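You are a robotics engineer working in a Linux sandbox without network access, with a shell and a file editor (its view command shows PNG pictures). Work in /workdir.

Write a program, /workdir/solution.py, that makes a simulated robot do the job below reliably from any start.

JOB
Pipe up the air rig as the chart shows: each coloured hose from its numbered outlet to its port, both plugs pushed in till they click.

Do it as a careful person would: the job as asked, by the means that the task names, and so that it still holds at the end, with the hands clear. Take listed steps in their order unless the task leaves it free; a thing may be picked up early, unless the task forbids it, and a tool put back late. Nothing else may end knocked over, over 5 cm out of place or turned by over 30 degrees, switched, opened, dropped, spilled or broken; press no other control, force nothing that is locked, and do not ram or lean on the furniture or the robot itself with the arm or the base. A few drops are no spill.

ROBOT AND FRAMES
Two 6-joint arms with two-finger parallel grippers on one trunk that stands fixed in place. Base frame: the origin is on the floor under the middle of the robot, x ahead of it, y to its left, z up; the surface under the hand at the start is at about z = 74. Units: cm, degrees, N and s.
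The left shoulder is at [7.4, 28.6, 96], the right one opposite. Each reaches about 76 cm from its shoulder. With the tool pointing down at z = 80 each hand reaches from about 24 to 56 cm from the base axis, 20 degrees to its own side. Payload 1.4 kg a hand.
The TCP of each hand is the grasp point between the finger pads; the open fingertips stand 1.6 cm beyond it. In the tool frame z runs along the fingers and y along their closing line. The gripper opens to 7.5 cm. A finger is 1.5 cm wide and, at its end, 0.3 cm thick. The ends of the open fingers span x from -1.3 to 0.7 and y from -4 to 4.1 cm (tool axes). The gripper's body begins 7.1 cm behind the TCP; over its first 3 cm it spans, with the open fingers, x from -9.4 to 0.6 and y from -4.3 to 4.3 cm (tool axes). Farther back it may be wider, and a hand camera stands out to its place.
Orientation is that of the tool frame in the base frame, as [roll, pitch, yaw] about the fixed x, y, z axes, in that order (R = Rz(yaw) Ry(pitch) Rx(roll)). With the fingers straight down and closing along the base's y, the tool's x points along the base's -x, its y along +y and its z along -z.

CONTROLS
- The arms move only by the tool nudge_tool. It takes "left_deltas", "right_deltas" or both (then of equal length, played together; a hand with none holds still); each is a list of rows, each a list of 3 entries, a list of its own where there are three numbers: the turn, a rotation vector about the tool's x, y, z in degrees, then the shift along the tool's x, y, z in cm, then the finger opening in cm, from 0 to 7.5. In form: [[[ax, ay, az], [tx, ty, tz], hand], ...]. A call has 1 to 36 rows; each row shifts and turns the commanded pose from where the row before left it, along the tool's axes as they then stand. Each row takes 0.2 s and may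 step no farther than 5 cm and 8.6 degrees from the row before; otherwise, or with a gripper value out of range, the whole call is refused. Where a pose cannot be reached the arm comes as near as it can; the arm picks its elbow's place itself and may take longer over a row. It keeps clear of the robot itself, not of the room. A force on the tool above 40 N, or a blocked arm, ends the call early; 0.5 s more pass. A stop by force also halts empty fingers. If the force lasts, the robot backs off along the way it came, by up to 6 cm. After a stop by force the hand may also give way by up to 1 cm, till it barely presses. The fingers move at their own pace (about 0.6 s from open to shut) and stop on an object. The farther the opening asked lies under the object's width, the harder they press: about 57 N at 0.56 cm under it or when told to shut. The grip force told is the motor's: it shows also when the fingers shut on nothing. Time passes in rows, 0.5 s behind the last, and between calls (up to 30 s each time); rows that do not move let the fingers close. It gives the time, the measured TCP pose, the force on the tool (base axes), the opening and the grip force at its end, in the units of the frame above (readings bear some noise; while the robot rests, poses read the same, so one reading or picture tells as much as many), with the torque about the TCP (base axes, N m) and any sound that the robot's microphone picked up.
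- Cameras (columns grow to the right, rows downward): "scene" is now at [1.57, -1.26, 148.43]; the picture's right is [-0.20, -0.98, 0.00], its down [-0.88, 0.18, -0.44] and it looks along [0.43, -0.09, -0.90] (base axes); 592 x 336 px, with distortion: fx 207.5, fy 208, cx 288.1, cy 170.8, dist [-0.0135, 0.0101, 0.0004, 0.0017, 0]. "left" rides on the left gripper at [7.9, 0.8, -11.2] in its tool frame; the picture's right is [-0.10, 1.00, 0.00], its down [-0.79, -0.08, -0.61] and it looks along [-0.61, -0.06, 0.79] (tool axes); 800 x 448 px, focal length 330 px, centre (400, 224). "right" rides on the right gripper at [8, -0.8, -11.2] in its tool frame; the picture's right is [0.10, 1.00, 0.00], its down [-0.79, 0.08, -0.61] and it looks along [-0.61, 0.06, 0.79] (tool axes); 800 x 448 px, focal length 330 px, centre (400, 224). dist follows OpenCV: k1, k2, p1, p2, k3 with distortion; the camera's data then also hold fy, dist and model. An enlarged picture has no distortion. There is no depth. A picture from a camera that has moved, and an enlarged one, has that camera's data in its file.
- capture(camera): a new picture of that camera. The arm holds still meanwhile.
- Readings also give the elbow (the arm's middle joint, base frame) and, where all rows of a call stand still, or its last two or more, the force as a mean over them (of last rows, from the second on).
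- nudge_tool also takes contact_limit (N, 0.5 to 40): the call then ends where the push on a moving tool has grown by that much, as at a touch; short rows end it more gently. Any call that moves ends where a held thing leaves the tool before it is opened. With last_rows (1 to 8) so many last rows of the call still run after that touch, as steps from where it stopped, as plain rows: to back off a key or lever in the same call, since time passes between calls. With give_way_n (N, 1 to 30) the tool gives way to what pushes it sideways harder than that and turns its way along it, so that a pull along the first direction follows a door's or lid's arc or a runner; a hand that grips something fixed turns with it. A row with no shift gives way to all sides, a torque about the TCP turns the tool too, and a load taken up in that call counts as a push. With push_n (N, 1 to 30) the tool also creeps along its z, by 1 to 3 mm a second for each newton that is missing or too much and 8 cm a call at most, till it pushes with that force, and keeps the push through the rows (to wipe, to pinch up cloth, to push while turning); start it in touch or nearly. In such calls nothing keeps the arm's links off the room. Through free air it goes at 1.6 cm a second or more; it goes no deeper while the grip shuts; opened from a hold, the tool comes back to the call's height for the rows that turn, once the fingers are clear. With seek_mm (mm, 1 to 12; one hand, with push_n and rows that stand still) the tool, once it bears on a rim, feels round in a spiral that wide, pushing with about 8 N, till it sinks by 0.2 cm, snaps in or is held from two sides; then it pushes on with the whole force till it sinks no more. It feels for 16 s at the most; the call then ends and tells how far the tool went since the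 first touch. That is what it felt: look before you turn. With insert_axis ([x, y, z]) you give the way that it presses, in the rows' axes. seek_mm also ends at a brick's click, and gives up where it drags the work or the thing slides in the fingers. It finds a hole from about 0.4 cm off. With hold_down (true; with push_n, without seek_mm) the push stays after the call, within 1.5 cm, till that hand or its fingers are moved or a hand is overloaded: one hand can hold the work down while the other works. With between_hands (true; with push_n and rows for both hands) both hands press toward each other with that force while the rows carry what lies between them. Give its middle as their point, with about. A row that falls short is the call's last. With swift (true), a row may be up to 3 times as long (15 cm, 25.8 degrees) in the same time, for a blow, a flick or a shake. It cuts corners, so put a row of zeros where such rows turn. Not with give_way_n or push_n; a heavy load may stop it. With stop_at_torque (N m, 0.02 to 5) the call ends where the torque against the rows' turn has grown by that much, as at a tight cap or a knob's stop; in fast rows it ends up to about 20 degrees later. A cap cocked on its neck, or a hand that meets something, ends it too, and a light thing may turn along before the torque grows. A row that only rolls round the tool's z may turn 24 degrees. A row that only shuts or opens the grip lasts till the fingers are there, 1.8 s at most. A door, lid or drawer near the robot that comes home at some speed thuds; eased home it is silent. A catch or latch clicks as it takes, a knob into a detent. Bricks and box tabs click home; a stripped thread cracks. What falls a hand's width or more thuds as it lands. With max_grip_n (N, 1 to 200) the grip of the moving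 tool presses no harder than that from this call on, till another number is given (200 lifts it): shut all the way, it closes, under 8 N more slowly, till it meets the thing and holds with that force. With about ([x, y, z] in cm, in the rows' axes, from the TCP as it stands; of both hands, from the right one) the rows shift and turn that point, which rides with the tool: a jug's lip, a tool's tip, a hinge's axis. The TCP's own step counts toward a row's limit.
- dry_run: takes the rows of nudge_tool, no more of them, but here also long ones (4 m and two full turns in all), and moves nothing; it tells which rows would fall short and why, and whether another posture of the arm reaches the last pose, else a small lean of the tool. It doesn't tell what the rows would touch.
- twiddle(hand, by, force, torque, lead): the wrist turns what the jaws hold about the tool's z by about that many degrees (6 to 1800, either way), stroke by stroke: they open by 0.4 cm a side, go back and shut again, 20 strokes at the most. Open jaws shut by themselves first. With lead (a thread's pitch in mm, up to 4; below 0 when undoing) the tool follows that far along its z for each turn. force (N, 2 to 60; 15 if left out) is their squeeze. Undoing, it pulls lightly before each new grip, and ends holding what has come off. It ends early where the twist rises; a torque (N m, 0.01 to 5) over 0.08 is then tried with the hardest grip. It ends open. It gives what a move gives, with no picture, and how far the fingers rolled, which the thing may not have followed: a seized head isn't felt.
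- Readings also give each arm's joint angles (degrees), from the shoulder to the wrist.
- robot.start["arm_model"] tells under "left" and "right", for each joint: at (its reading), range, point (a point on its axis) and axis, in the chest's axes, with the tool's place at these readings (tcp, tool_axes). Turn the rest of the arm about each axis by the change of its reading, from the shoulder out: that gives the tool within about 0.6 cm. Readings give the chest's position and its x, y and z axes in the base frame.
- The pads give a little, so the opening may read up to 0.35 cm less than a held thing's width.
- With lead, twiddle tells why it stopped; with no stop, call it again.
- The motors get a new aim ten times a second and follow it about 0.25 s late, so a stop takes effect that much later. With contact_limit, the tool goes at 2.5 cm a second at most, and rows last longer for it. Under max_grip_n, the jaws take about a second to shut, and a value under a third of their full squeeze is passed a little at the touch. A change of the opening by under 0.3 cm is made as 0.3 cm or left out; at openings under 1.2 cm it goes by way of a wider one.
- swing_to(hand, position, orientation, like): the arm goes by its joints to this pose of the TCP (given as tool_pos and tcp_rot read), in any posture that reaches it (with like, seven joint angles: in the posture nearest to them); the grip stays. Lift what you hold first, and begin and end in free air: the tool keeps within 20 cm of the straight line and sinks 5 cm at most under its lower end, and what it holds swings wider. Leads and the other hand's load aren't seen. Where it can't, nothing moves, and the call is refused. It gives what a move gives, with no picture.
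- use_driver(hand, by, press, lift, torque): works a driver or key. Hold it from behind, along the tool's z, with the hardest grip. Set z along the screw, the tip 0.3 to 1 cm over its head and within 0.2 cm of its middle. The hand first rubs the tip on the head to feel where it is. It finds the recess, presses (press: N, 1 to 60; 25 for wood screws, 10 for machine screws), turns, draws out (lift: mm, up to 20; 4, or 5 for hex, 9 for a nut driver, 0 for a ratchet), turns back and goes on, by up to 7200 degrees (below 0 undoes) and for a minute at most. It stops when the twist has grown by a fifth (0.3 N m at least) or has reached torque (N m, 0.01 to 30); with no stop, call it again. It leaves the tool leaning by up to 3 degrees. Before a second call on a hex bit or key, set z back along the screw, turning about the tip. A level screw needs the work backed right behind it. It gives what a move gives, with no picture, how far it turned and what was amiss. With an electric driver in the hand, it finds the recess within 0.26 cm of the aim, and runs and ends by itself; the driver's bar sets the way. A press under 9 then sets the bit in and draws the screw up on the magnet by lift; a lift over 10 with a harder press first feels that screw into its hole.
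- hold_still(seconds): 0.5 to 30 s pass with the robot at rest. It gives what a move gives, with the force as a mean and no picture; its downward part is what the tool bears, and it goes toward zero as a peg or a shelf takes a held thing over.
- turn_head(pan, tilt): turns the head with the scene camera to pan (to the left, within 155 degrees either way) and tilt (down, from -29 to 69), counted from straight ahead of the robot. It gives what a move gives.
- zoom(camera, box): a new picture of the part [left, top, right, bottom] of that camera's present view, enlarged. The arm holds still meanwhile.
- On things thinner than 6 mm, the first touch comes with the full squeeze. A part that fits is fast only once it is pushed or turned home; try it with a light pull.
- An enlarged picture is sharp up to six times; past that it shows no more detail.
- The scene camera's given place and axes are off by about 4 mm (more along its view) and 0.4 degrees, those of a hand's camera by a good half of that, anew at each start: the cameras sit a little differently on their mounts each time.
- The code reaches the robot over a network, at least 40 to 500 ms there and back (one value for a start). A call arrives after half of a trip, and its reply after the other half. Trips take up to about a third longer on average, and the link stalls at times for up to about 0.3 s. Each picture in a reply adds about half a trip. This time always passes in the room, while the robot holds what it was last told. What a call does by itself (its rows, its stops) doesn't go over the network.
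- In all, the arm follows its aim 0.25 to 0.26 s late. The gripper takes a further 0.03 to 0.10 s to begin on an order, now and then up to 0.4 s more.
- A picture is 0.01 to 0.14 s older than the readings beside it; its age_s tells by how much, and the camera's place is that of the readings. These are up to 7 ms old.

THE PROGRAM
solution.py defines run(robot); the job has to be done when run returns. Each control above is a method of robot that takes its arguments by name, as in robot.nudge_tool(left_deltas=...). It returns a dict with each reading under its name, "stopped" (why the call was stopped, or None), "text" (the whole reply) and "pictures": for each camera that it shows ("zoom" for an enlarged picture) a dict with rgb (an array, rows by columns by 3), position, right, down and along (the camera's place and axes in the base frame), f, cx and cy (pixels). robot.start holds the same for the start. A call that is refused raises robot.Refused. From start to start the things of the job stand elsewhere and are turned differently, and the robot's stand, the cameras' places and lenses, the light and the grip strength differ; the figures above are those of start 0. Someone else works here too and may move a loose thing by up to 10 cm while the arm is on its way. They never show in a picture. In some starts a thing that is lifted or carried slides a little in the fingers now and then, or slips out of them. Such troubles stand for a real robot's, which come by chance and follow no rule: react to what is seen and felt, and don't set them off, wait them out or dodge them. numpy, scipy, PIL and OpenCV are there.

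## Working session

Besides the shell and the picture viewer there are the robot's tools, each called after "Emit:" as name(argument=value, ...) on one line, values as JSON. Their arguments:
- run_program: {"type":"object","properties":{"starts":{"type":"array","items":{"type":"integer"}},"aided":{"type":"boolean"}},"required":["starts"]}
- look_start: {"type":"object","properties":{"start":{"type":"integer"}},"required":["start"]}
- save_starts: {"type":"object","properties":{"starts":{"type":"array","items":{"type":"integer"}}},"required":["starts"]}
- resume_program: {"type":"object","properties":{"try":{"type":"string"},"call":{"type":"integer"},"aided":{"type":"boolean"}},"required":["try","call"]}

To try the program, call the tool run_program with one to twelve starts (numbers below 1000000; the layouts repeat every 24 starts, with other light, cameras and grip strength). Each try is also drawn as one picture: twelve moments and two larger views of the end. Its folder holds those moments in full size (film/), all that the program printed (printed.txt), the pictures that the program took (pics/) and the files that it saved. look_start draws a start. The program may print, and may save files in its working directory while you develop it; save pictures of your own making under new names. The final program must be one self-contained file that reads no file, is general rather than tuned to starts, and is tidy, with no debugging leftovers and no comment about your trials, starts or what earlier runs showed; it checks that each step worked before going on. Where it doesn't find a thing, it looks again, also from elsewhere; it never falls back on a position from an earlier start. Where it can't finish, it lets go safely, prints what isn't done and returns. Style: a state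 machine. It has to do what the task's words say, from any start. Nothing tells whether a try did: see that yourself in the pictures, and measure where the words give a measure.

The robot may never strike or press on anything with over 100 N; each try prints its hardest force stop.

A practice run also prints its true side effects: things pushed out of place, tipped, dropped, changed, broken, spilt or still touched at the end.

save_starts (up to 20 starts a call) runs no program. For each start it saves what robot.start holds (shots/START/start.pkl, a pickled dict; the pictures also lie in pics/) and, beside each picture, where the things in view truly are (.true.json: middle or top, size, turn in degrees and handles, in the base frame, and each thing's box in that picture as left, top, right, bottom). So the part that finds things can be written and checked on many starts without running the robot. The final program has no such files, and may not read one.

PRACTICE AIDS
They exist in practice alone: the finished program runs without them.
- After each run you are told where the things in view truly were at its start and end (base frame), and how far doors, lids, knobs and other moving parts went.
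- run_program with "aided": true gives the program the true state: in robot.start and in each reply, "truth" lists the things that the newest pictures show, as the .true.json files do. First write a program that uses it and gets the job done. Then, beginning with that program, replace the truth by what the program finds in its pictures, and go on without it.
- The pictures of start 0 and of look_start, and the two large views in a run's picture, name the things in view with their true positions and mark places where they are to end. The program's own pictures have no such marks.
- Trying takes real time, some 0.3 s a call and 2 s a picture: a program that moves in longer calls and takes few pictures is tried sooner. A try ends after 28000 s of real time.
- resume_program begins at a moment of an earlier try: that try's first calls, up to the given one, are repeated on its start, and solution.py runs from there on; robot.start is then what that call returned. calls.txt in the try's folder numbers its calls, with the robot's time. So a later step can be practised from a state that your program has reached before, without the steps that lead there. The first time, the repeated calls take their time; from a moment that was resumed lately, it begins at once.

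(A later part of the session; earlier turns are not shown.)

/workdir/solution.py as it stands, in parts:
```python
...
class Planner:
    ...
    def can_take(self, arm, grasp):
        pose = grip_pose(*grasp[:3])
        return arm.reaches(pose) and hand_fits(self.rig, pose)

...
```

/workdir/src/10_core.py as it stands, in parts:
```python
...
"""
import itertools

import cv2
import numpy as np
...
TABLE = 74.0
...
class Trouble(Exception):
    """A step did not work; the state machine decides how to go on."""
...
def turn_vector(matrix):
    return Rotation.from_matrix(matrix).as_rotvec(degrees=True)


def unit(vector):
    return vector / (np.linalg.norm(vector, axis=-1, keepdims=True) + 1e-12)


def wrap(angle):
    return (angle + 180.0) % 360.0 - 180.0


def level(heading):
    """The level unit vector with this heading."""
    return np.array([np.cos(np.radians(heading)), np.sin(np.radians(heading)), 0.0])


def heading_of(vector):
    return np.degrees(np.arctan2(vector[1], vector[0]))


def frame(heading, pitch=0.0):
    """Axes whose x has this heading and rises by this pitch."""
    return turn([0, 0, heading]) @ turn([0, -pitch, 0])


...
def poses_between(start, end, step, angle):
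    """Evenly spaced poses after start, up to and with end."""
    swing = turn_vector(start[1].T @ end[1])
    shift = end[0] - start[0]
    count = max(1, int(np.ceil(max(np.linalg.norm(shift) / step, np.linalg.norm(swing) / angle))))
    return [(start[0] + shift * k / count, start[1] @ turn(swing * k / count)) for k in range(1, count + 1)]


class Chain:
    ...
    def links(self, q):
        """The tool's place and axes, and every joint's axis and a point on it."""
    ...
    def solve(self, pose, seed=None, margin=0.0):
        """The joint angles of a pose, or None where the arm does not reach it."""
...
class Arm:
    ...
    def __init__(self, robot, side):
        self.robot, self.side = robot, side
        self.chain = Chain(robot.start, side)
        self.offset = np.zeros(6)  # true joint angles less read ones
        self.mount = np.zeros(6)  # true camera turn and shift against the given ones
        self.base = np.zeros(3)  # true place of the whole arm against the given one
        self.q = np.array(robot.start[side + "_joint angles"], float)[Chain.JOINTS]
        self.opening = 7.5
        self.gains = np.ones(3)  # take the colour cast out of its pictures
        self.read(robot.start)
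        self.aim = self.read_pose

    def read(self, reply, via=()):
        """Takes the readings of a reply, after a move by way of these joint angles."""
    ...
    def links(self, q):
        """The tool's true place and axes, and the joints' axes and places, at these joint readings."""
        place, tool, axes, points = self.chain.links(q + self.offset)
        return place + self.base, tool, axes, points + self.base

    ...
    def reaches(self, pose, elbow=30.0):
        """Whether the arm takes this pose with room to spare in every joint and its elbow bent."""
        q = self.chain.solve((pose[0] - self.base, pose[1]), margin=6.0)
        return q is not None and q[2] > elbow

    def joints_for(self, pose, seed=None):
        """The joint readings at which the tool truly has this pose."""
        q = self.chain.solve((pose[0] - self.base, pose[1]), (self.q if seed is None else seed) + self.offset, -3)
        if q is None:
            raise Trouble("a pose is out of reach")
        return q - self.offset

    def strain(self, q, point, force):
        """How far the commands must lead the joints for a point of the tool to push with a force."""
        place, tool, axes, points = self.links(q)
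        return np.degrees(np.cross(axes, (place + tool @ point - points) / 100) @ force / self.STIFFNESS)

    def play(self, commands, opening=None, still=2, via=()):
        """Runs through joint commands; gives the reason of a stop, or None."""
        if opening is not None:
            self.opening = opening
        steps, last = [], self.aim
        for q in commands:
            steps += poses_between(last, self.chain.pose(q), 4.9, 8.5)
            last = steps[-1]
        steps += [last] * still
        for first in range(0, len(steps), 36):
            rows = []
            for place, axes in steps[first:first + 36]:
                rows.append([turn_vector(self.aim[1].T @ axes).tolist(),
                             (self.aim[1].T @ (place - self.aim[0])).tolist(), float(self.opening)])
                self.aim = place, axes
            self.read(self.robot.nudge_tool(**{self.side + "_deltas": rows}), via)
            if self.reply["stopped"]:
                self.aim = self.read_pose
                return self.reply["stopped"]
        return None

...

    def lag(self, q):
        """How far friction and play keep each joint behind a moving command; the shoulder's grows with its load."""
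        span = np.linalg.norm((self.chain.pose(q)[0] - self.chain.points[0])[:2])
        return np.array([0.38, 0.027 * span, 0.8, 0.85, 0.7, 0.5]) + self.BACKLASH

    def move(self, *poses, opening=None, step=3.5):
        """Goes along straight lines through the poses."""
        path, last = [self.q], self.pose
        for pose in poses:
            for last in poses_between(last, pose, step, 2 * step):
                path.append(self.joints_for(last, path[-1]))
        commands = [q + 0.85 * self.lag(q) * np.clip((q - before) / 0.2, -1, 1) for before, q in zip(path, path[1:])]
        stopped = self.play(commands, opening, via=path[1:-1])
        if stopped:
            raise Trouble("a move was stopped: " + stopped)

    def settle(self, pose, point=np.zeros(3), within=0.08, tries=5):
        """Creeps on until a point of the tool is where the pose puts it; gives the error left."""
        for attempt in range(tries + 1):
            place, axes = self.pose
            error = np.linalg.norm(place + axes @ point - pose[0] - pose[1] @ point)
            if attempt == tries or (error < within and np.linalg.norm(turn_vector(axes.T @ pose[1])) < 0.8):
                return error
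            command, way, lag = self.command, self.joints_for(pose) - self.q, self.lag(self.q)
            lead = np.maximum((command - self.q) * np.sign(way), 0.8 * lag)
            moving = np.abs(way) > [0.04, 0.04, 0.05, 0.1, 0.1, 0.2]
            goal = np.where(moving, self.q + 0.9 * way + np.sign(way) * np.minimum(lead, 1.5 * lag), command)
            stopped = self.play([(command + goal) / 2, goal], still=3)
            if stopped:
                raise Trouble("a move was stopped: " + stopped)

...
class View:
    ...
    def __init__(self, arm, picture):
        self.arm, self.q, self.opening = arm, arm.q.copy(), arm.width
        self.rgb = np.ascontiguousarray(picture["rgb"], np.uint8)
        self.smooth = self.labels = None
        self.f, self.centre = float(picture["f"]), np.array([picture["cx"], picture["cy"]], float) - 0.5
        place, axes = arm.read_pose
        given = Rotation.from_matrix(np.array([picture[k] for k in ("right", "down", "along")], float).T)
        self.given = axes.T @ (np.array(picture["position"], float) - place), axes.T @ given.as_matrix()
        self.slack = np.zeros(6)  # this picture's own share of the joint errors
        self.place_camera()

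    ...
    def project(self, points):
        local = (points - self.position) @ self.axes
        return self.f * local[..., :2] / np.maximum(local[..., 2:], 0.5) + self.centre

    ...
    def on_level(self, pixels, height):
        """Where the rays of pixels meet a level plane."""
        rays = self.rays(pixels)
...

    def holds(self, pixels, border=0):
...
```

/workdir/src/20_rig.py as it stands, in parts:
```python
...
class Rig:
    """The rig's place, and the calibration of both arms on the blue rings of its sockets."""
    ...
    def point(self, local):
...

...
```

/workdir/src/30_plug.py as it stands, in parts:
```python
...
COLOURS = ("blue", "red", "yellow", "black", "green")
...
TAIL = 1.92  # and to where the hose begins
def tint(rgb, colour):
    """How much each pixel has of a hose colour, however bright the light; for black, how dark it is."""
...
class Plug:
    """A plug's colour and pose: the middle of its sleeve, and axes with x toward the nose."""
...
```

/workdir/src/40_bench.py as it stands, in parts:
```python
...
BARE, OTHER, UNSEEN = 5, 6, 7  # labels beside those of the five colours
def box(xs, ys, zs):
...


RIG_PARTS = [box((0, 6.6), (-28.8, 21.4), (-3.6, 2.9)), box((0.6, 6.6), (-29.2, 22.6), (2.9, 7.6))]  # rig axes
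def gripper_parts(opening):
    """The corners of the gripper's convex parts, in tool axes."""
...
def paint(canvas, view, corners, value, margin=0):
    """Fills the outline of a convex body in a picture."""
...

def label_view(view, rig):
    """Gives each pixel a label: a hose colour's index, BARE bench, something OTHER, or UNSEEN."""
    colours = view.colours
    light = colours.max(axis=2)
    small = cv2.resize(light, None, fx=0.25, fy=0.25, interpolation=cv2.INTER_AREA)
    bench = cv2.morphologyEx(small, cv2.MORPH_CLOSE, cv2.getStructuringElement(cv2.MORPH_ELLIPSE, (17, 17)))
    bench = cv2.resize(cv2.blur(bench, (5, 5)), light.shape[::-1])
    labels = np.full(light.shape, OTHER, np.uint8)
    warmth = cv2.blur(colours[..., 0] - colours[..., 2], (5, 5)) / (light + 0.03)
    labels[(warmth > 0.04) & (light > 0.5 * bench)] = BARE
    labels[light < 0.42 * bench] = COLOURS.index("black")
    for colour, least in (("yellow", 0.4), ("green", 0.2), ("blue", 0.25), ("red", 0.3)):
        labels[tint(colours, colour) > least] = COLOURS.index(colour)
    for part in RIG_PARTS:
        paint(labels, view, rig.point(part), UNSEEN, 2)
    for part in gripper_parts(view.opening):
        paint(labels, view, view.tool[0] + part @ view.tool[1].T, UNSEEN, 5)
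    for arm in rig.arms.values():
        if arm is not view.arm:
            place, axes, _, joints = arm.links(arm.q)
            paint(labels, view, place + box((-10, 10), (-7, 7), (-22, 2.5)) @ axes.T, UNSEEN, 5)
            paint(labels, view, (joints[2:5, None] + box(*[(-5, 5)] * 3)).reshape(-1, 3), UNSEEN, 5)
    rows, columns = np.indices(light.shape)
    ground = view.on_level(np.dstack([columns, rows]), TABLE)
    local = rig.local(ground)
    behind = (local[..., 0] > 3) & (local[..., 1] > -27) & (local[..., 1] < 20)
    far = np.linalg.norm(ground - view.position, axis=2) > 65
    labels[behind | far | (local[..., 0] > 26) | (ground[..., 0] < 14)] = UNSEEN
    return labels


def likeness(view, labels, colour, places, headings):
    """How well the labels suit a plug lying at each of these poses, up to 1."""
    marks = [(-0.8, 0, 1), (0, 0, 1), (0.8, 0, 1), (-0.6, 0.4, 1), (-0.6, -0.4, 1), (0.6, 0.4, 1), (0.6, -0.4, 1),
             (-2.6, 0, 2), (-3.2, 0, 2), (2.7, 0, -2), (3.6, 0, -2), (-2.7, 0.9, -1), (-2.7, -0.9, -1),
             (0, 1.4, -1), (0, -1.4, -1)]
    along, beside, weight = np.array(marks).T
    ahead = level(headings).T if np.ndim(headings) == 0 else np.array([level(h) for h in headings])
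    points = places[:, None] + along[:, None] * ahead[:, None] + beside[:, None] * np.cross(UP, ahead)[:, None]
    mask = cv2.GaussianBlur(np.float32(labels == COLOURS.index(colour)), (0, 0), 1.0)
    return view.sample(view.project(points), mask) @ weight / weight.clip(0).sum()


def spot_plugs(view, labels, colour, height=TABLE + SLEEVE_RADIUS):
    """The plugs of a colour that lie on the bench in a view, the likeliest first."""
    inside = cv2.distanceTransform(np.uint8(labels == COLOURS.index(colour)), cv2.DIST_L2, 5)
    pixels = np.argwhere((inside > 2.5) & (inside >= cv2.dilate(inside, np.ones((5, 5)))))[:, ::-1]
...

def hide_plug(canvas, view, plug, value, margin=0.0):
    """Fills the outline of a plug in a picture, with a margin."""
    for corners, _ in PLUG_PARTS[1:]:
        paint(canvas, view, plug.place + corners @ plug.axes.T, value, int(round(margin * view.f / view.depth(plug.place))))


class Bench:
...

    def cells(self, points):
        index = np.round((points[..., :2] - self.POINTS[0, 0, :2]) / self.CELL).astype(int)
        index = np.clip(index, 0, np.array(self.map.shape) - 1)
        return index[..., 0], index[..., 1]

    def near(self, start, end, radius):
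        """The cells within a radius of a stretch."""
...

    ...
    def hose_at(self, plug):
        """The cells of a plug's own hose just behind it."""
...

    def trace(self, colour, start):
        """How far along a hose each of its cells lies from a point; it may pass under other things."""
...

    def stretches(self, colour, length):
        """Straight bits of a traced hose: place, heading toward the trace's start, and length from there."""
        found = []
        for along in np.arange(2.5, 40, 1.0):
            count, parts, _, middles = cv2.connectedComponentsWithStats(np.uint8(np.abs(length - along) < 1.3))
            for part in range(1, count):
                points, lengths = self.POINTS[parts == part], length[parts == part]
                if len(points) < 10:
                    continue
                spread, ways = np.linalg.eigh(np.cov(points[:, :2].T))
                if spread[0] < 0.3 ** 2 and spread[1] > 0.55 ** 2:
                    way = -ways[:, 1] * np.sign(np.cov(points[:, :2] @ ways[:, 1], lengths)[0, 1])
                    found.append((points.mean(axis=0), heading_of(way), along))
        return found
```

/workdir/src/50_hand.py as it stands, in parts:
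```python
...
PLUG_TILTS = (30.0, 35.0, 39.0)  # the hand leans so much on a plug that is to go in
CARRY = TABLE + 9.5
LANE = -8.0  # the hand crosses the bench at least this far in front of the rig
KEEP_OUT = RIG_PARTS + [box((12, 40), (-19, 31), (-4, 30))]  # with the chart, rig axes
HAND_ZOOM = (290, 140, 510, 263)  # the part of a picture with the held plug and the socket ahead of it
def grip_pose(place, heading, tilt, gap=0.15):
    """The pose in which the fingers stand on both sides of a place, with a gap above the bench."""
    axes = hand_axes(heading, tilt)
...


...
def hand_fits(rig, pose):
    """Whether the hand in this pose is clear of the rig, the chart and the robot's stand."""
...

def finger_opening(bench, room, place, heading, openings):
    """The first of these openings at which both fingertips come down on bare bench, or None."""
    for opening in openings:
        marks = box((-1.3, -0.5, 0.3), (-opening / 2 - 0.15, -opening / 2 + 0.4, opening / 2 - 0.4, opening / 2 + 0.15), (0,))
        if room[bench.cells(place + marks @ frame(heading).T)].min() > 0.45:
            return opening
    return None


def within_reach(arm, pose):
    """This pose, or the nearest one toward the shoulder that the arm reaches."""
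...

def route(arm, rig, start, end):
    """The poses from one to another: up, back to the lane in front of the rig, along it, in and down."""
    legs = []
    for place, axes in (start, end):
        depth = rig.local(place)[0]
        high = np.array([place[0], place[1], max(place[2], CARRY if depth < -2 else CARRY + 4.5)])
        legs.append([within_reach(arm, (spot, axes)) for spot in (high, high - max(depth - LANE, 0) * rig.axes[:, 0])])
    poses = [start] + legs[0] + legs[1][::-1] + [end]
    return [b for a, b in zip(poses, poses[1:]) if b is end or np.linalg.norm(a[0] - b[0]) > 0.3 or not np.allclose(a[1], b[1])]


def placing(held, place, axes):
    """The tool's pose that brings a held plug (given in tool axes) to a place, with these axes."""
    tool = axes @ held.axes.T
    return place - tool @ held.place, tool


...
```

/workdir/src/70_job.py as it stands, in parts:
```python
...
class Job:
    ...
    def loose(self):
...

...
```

```bash
cd /workdir && cp -r src src_ctx3 && python - <<'E'
s=open('src/10_core.py').read()

s=s.replace('''        self.gains = np.ones(3)  # take the colour cast out of its pictures
''','''        self.gains = np.ones(3)  # take the colour cast out of its pictures
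        self.other = None
        self.adrift = False  # whether a stop has moved the commanded pose
''')

a=s.index('    def joints_for(self'); b=s.index('    def strain(')
s=s[:a]+'''    def joints_for(self, pose):
        """The joint readings at which the tool truly has this pose."""
        for seed in (self.q + self.offset, None):
            q = self.chain.solve((pose[0] - self.base, pose[1]), seed)
            if q is not None:
                return q - self.offset
        raise Trouble("a pose is out of reach")

'''+s[b:]

a=s.index('    def play(self'); b=s.index('    def lag(')
s=s[:a]+'''    def anchor(self):
        """After a stop of either arm, which shifts the commands of both, commands the pose where this one stands."""
        if self.adrift:
            self.aim = self.read_pose
            try:
                self.read(self.robot.swing_to(
                    hand=self.side, position=list(self.reply[self.side + "_tool_pos"]),
                    orientation=list(self.reply[self.side + "_tcp_rot"]), like=list(self.reply[self.side + "_joint angles"])))
            except self.robot.Refused:
                return
            self.adrift = bool(self.reply["stopped"])

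    def play(self, commands, opening=None, still=2, via=()):
        """Runs through joint commands; gives the reason of a stop, or None."""
        self.anchor()
        if opening is not None:
            self.opening = opening
        steps, last = [], self.aim
        for q in commands:
            steps += poses_between(last, self.chain.pose(q), 4.9, 8.5)
            last = steps[-1]
        steps += [last] * still
        for first in range(0, len(steps), 36):
            rows = []
            for place, axes in steps[first:first + 36]:
                rows.append([turn_vector(self.aim[1].T @ axes).tolist(),
                             (self.aim[1].T @ (place - self.aim[0])).tolist(), float(self.opening)])
                self.aim = place, axes
            self.read(self.robot.nudge_tool(**{self.side + "_deltas": rows}), via)
            if self.reply["stopped"]:
                self.aim = self.read_pose
                self.adrift = self.other.adrift = True
                return self.reply["stopped"]
        return None

    @property
    def command(self):
        """The joint angles that the motors were last told."""
        q = self.chain.solve(self.aim, self.q, -10)
        return self.q if q is None else q

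'''+s[b:]

a=s.index('    def move(self'); b=s.index('    def settle(')
s=s[:a]+'''    def move(self, *poses, opening=None, step=3.5):
        """Goes through the poses, along straight lines where the joints allow it."""
        path = [self.q]
        for pose in poses:
            first, last, start = path[-1], self.joints_for(pose), self.links(path[-1])[:2]
            count = len(poses_between(start, pose, step, 2 * step))
            for share in np.arange(1, count + 1) / count:
                blend = first + share * (last - first) + self.offset
                place = start[0] + share * (pose[0] - start[0]) - self.base
                straight = self.chain.solve((place, self.chain.pose(blend)[1]), blend)
                path.append((blend if straight is None else straight) - self.offset)
        commands = [q + 0.85 * self.lag(q) * np.clip((q - before) / 0.2, -1, 1) for before, q in zip(path, path[1:])]
        stopped = self.play(commands, opening, via=path[1:-1])
        if stopped:
            raise Trouble("a move was stopped: " + stopped)

'''+s[b:]
s=s.replace("np.minimum(lead, 1.5 * lag), command)","np.minimum(lead, 2.2 * lag), command)")
open('src/10_core.py','w').write(s)

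s=open('src/40_bench.py').read()
a=s.index('def label_view'); b=s.index('    for part in RIG_PARTS:\n        paint(labels')
s=s[:a]+'''def colour_labels(view):
    """Gives each pixel a label by its colour: a hose colour's index, BARE bench, or something OTHER."""
    colours = view.colours
    light = colours.max(axis=2)
    small = cv2.resize(light, None, fx=0.25, fy=0.25, interpolation=cv2.INTER_AREA)
    bench = cv2.morphologyEx(small, cv2.MORPH_CLOSE, cv2.getStructuringElement(cv2.MORPH_ELLIPSE, (17, 17)))
    bench = cv2.resize(cv2.blur(bench, (5, 5)), light.shape[::-1])
    labels = np.full(light.shape, OTHER, np.uint8)
    warmth = cv2.blur(colours[..., 0] - colours[..., 2], (5, 5)) / (light + 0.03)
    labels[(warmth > 0.04) & (light > 0.5 * bench)] = BARE
    labels[light < 0.42 * bench] = COLOURS.index("black")
    for colour, least in (("yellow", 0.4), ("green", 0.2), ("blue", 0.25), ("red", 0.3)):
        labels[tint(colours, colour) > least] = COLOURS.index(colour)
    return labels


def label_view(view, rig):
    """Labels a view's pixels, with UNSEEN for the robot, and notes which of them cannot show the bench."""
    labels = colour_labels(view)
'''+s[b:]
a=s.index('    for part in RIG_PARTS:\n        paint(labels'); b=s.index('def likeness')
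s=s[:a]+'''    for part in gripper_parts(view.opening):
        paint(labels, view, view.tool[0] + part @ view.tool[1].T, UNSEEN, 5)
    place, axes, _, joints = view.arm.other.links(view.arm.other.q)
    paint(labels, view, place + box((-10, 10), (-7, 7), (-22, 2.5)) @ axes.T, UNSEEN, 5)
    paint(labels, view, (joints[2:5, None] + box(*[(-5, 5)] * 3)).reshape(-1, 3), UNSEEN, 5)
    view.rig_labels = labels.copy()
    for part in RIG_PARTS:
        paint(labels, view, rig.point(part), UNSEEN, 2)
    rows, columns = np.indices(labels.shape)
    ground = view.on_level(np.dstack([columns, rows]), TABLE)
    local = rig.local(ground)
    behind = (local[..., 0] > 3) & (local[..., 1] > -27) & (local[..., 1] < 20)
    far = np.linalg.norm(ground - view.position, axis=2) > 65
    labels[behind | far | (local[..., 0] > 26) | (ground[..., 0] < 14)] = UNSEEN
    view.labels = labels


def plug_shown(views, rig, name, colour):
    """Whether the views show a plug of this colour in a socket; None where too few of them see that place."""
    points = rig.socket(name) + box((-2.5, -2.1, -1.7, -1.3), (-0.25, 0, 0.25), (0.3,)) @ rig.axes.T
    shares = []
    for view in views:
        pixels = view.project(points)
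        if np.linalg.norm(points[0] - view.position) < 45 and view.holds(pixels, 2).all():
            labels = view.rig_labels[tuple(np.int32(np.round(pixels)).T[::-1])]
            if (labels != UNSEEN).all():
                shares.append(np.mean(labels == COLOURS.index(colour)))
    return np.median(shares) > 0.45 if len(shares) >= 2 else None


'''+s[b:]
s=s.replace("\n\n\n\ndef hide_plug","\n\n\ndef hide_plug")
s=s.replace('''    def cells(self, points):''','''    def guess_hidden(self, loose, filled):
        """Adds a plug without a score where a hose runs out of sight before its plug is found."""
        for colour, count in loose.items():
            ends = [plug.point(-TAIL) for plug in self.plugs if plug.colour == colour]
            _, parts, stats, _ = cv2.connectedComponentsWithStats(np.uint8((self.map == COLOURS.index(colour)) & ~self.fixed))
            own = (parts > 0) & (stats[parts, cv2.CC_STAT_AREA] >= 12)
            if len(ends) >= count or not own.any():
                continue
            ends += [self.rig.socket(name) - 8 * self.rig.axes[:, 0] for name in filled if filled[name] == colour]
            points = self.POINTS[own]
            if ends:
                length = self.trace(colour, points[np.linalg.norm(points - ends[0], axis=1).argmin()])[own]
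                end = points[np.where(np.isfinite(length), length, -1).argmax()]
            else:
                end = points[self.local[own][:, 0].argmax()]
            heading = heading_of(end - points[np.linalg.norm(points - end, axis=1) < 3].mean(axis=0))
            self.plugs.append(Plug(colour, end + TAIL * level(heading), frame(heading)))

    def cells(self, points):''')
s+='''
    def stretch_at(self, colour, place, heading):
        """The place and heading of the bit of hose nearest to these, and its cells; None where there is none."""
        own = (self.map == COLOURS.index(colour)) & self.near(place - level(heading), place + level(heading), 1.5)
        if own.sum() < 10:
            return None
        parts = cv2.connectedComponents(np.uint8(own))[1]
        own = parts == parts[own][np.linalg.norm(self.POINTS[own] - place, axis=1).argmin()]
        points = self.POINTS[own]
        if len(points) < 10:
            return None
        way = np.linalg.eigh(np.cov(points.T))[1][:, 2]
        way *= np.sign(way @ level(heading))
        return points.mean(axis=0), heading_of(way), own
'''
open('src/40_bench.py','w').write(s)
s=open('src/10_core.py').read()
s=s.replace("self.smooth = self.labels = None","self.smooth = self.labels = self.rig_labels = None")
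open('src/10_core.py','w').write(s)

s=open('src/50_hand.py').read()
s=s.replace("box((12, 40), (-19, 31), (-4, 30))","box((12, 40), (-26, 32), (-4, 30))")
a=s.index('def route('); b=s.index('def placing')
s=s[:a]+'''def route(arm, rig, start, end, height=None):
    """The poses from one to another: up, back to the lane in front of the rig, along it, in and down."""
    legs = []
    for place, axes in (start, end):
        depth = rig.local(place)[0]
        high = np.array([place[0], place[1], max(place[2], height or (CARRY if depth < -1 else CARRY + 4.5))])
        legs.append([within_reach(arm, (spot, axes)) for spot in (high, high - max(depth - LANE, 0) * rig.axes[:, 0])])
    poses = [start] + legs[0] + legs[1][::-1] + [end]
    return [b for a, b in zip(poses, poses[1:])
            if b is end or np.linalg.norm(a[0] - b[0]) > 0.3 or not np.allclose(a[1], b[1])]


'''+s[b:]
open('src/50_hand.py','w').write(s.rstrip('\n')+'\n')
E
cat > src/60_plan.py <<'E'


# ---------------------------------------------------------------- planning

BAND = 3.2  # a plug this near to the side of a socket would end under that socket's hose
SPACING = 5.0  # between plugs that are laid aside
SPAN = 28.0  # a plug may lie this far from the socket of its hose's other end

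Grasp = namedtuple("Grasp", "place heading tilt opening by_hose")
Move = namedtuple("Move", "arm plug grasp socket spot")  # into a socket, or to a place and heading on the bench


def socket_pose(rig, name):
    """The hand's pose on a plug that is in a socket."""
    return grip_pose(rig.socket(name) - 1.8 * rig.axes[:, 0], rig.place[2], PLUG_TILTS[0], Rig.HEIGHT - TABLE - 0.5)


def arms_for(rig, name):
    """The arms that reach a socket, the nearer one first."""
    arms = sorted(rig.arms.values(), key=lambda arm: np.linalg.norm(arm.chain.points[0] - rig.socket(name)))
    return [arm for arm in arms if arm.reaches(socket_pose(rig, name))] or arms[:1]


class Planner:
    """Chooses the next move so that no plugged hose comes to lie over a loose plug."""

    def __init__(self, rig, bench, chart, filled, failures):
        self.rig, self.bench, self.chart, self.failures = rig, bench, chart, failures
        self.arms = list(rig.arms.values())
        self.across = {plug: rig.local(plug.place)[1] for plug in bench.plugs}
        self.open = {colour: [name for name in names if name not in filled] for colour, names in chart.items()}
        self.open = {colour: names for colour, names in self.open.items() if names}

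    def next_move(self):
        for colour in dict.fromkeys(order[0] for order in sorted(itertools.permutations(self.open), key=self.effort)):
            blockers = self.blockers(colour)
            move = self.lay_aside(blockers) if blockers else self.connect(colour)
            if move:
                return move
        return next(filter(None, map(self.connect, self.open)), None)

    def band(self, colours):
        """From where to where across the bench these hoses are still to lie."""
        offsets = [Rig.SOCKETS[name] for colour in colours for name in self.open[colour]]
        return min(offsets) - BAND, max(offsets) + BAND

    def blockers(self, colour):
        """The plugs of other loose hoses where this hose is to lie."""
        low, high = self.band([colour])
        return [plug for plug in self.bench.plugs if plug.colour != colour
                and low + 0.5 < self.across[plug] < high - 0.5 and self.rig.local(plug.place)[0] < 0]

    def way_aside(self, colour):
        """The side (1 for left) and the distance of the edge beyond which a hose is in no other's way."""
        low, high = self.band([other for other in self.open if other != colour])
        middle = np.mean([self.across[plug] for plug in self.bench.plugs if plug.colour == colour])
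        return (1, high) if middle > (low + high) / 2 else (-1, -low)

    def effort(self, order):
        """Ranks an order of the hoses: one that is begun comes first, and little has to be laid aside."""
        blockers = {plug for k, colour in enumerate(order) for plug in self.blockers(colour) if plug.colour in order[k:]}
        total = 0.0
        for plug in blockers:
            side, edge = self.way_aside(plug.colour)
            total += 5 + edge - side * self.across[plug]
        return len(self.open[order[0]]), round(total), [-self.band([colour])[0] for colour in order]

    def lay_aside(self, blockers):
        """Moves a plug of a hose that is in the way outward, the outer plug first."""
        for colour in dict.fromkeys(plug.colour for plug in blockers):
            side, edge = self.way_aside(colour)
            plugs = sorted((p for p in self.bench.plugs if p.colour == colour), key=lambda p: side * self.across[p])
            for rank, plug in reversed(list(enumerate(plugs))):
                goal = edge + rank * SPACING + 0.5
                if side * self.across[plug] < goal - 1.5:
                    wish, allowed = self.rig.point([-8, side * goal, 0]), side * self.bench.local[..., 1] > goal - 0.5
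                    for by_hose in (False, True):
                        move = self.shift(plug, self.arms, wish, allowed, by_hose)
                        if move:
                            return move
        return None

    def connect(self, colour):
        """The next move of a hose toward its sockets."""
        plugs = [plug for plug in self.bench.plugs if plug.colour == colour]
        middle = np.mean([self.across[plug] for plug in plugs]) if plugs else 0.0
        name = min(self.open[colour], key=lambda name: abs(Rig.SOCKETS[name] - middle))
        socket, arms = self.rig.socket(name), arms_for(self.rig, name)
        plugs.sort(key=lambda plug: np.linalg.norm(plug.place - socket))
        for plug in plugs:
            for arm in sorted(arms, key=lambda arm: np.linalg.norm(arm.chain.points[0] - (plug.place + socket) / 2)):
                for grasp in self.plug_grasps(plug, [(0, tilt) for tilt in PLUG_TILTS]):
                    if can_take(arm, self.rig, *grasp[:3]):
                        return Move(arm, plug, grasp, name, None)
        for by_hose, plug in itertools.product((False, True), plugs):
            move = self.shift(plug, arms, plug.place, True, by_hose)
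            if move:
                return move
        return None

    def failed(self, place):
        return sum(np.linalg.norm((place - other)[:2]) < 1.2 for other in self.failures)

    def plug_grasps(self, plug, leans):
        """Grasps of a plug's sleeve, for each (turn against the plug, tilt) of the hand."""
        if plug.score > 0 and self.failed(plug.place) < 2:
            room = self.bench.room(plug, self.bench.hose_at(plug))
            for swing, tilt in leans:
                opening = finger_opening(self.bench, room, plug.place, plug.heading + swing, PLUG_OPENINGS)
                if opening:
                    yield Grasp(plug.place, plug.heading + swing, tilt, opening, False)

    def hose_grasps(self, plug, length):
        """Grasps of a plug's traced hose where it lies free, those nearest to the plug first."""
        for place, heading, along in self.bench.stretches(length):
            line = self.bench.near(place - 2 * level(heading), place + 2 * level(heading), 0.5)
            room = self.bench.room(passed=(np.abs(length - along) < 3) | line)
            for swing in (0, 180):
                opening = finger_opening(self.bench, room, place, heading + swing, HOSE_OPENINGS)
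                if opening and not self.failed(place):
                    yield Grasp(place, heading + swing, 15.0, opening, True)

    def shift(self, plug, takers, wish, allowed, by_hose):
        """A move that lays a plug near a wished place, where one of these arms can take it to plug it in."""
        length = self.bench.trace(plug.colour, plug.point(-TAIL))
        grasps = (self.hose_grasps(plug, length) if by_hose
                  else self.plug_grasps(plug, itertools.product((0, 180), (*PLUG_TILTS, 10))))
        spots = self.spots(plug, self.bench.room(plug, self.bench.hose_at(plug) | (length < 20)), takers, wish, allowed,
                           4.0 if by_hose else 2.0)
        arms = sorted(self.arms, key=lambda arm: np.linalg.norm(arm.chain.points[0] - plug.place))
        for grasp in grasps:
            for arm in (arm for arm in arms if can_take(arm, self.rig, *grasp[:3])):
                spots, untried = itertools.tee(spots)
                for place, heading in itertools.islice(untried, 80):
                    swing = heading - plug.heading
                    spot = place + frame(swing) @ (grasp.place - plug.place), grasp.heading + swing
                    if can_take(arm, self.rig, *spot, grasp.tilt) and self.rig.local(spot[0])[0] > NEAR_EDGE:
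                        return Move(arm, plug, grasp, None, spot)
        return None

    def spots(self, plug, room, takers, wish, allowed, slack):
        """Free places and headings, the best first, where one of these arms could take a plug that is a bit off."""
        bench = self.bench
        allowed = allowed & (room > 1.2) & (bench.local[..., 0] < -4 - slack)
        for name in set(self.chart[plug.colour]) - set(self.open[plug.colour]):
            allowed = allowed & bench.near(self.rig.socket(name), self.rig.socket(name), SPAN)
        places = bench.POINTS[::4, ::4][allowed[::4, ::4]]
        reach = np.min([np.linalg.norm((places - arm.chain.points[0])[:, :2], axis=1) for arm in takers], axis=0)
        places = places[(reach < 62 - slack) & (np.linalg.norm(places - plug.place, axis=1) > 2)]
        options = []
        for heading in range(-75, 76, 15):
            sides = np.min([room[bench.cells(places + along * level(heading))] for along in (-1.3, 0.3)], axis=0)
            ends = np.min([room[bench.cells(places + along * level(heading))] for along in (-3, 2.8)], axis=0)
            cost = np.linalg.norm((places - wish)[:, :2], axis=1) + abs(wrap(heading - plug.heading)) / 15 + abs(heading) / 20
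            cost += 8 * np.maximum(3.3 - sides, 0) + 4 * np.maximum(2.0 - ends, 0)
            options += [(cost[k], k, heading) for k in np.flatnonzero((sides > 2.0) & (ends > 0.6))]
        for _, k, heading in sorted(options)[:2500]:
            for arm in takers:
                outward = unit((places[k] - arm.chain.points[0]) * [1, 1, 0])
                if all(can_take(arm, self.rig, places[k] + slack * outward, heading + swing, PLUG_TILTS[0]) for swing in (-12, 12)):
                    yield places[k], heading
                    break
E
python - <<'E'
s=open('/workdir/src/10_core.py').read()
s=s.replace("import itertools\n","import itertools\nfrom collections import namedtuple\n")
open('/workdir/src/10_core.py','w').write(s)
s=open('/workdir/src/40_bench.py').read()
s=s.replace("def stretches(self, colour, length):","def stretches(self, length):")
s=s.replace("count, parts, _, middles = cv2.connectedComponentsWithStats(np.uint8(np.abs(length - along) < 1.3))","count, parts = cv2.connectedComponents(np.uint8(np.abs(length - along) < 1.3))")
open('/workdir/src/40_bench.py','w').write(s)
s=open('/workdir/src/50_hand.py').read()
s=s.replace('''CARRY = TABLE + 9.5
''','''PLUG_OPENINGS = (3.0, 2.5, 2.1)
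HOSE_OPENINGS = (2.4, 1.8)
CARRY = TABLE + 9.5
DRAG = TABLE + 5.5  # a hose is drawn along at this height
NEAR_EDGE = -27.0  # nothing is laid down farther in front of the rig
''')
s=s.replace('''def finger_opening(''','''def can_take(arm, rig, place, heading, tilt):
    pose = grip_pose(place, heading, tilt)
    return arm.reaches(pose) and hand_fits(rig, pose)


def finger_opening(''')
open('/workdir/src/50_hand.py','w').write(s)
E
```

```text
(no output)
```

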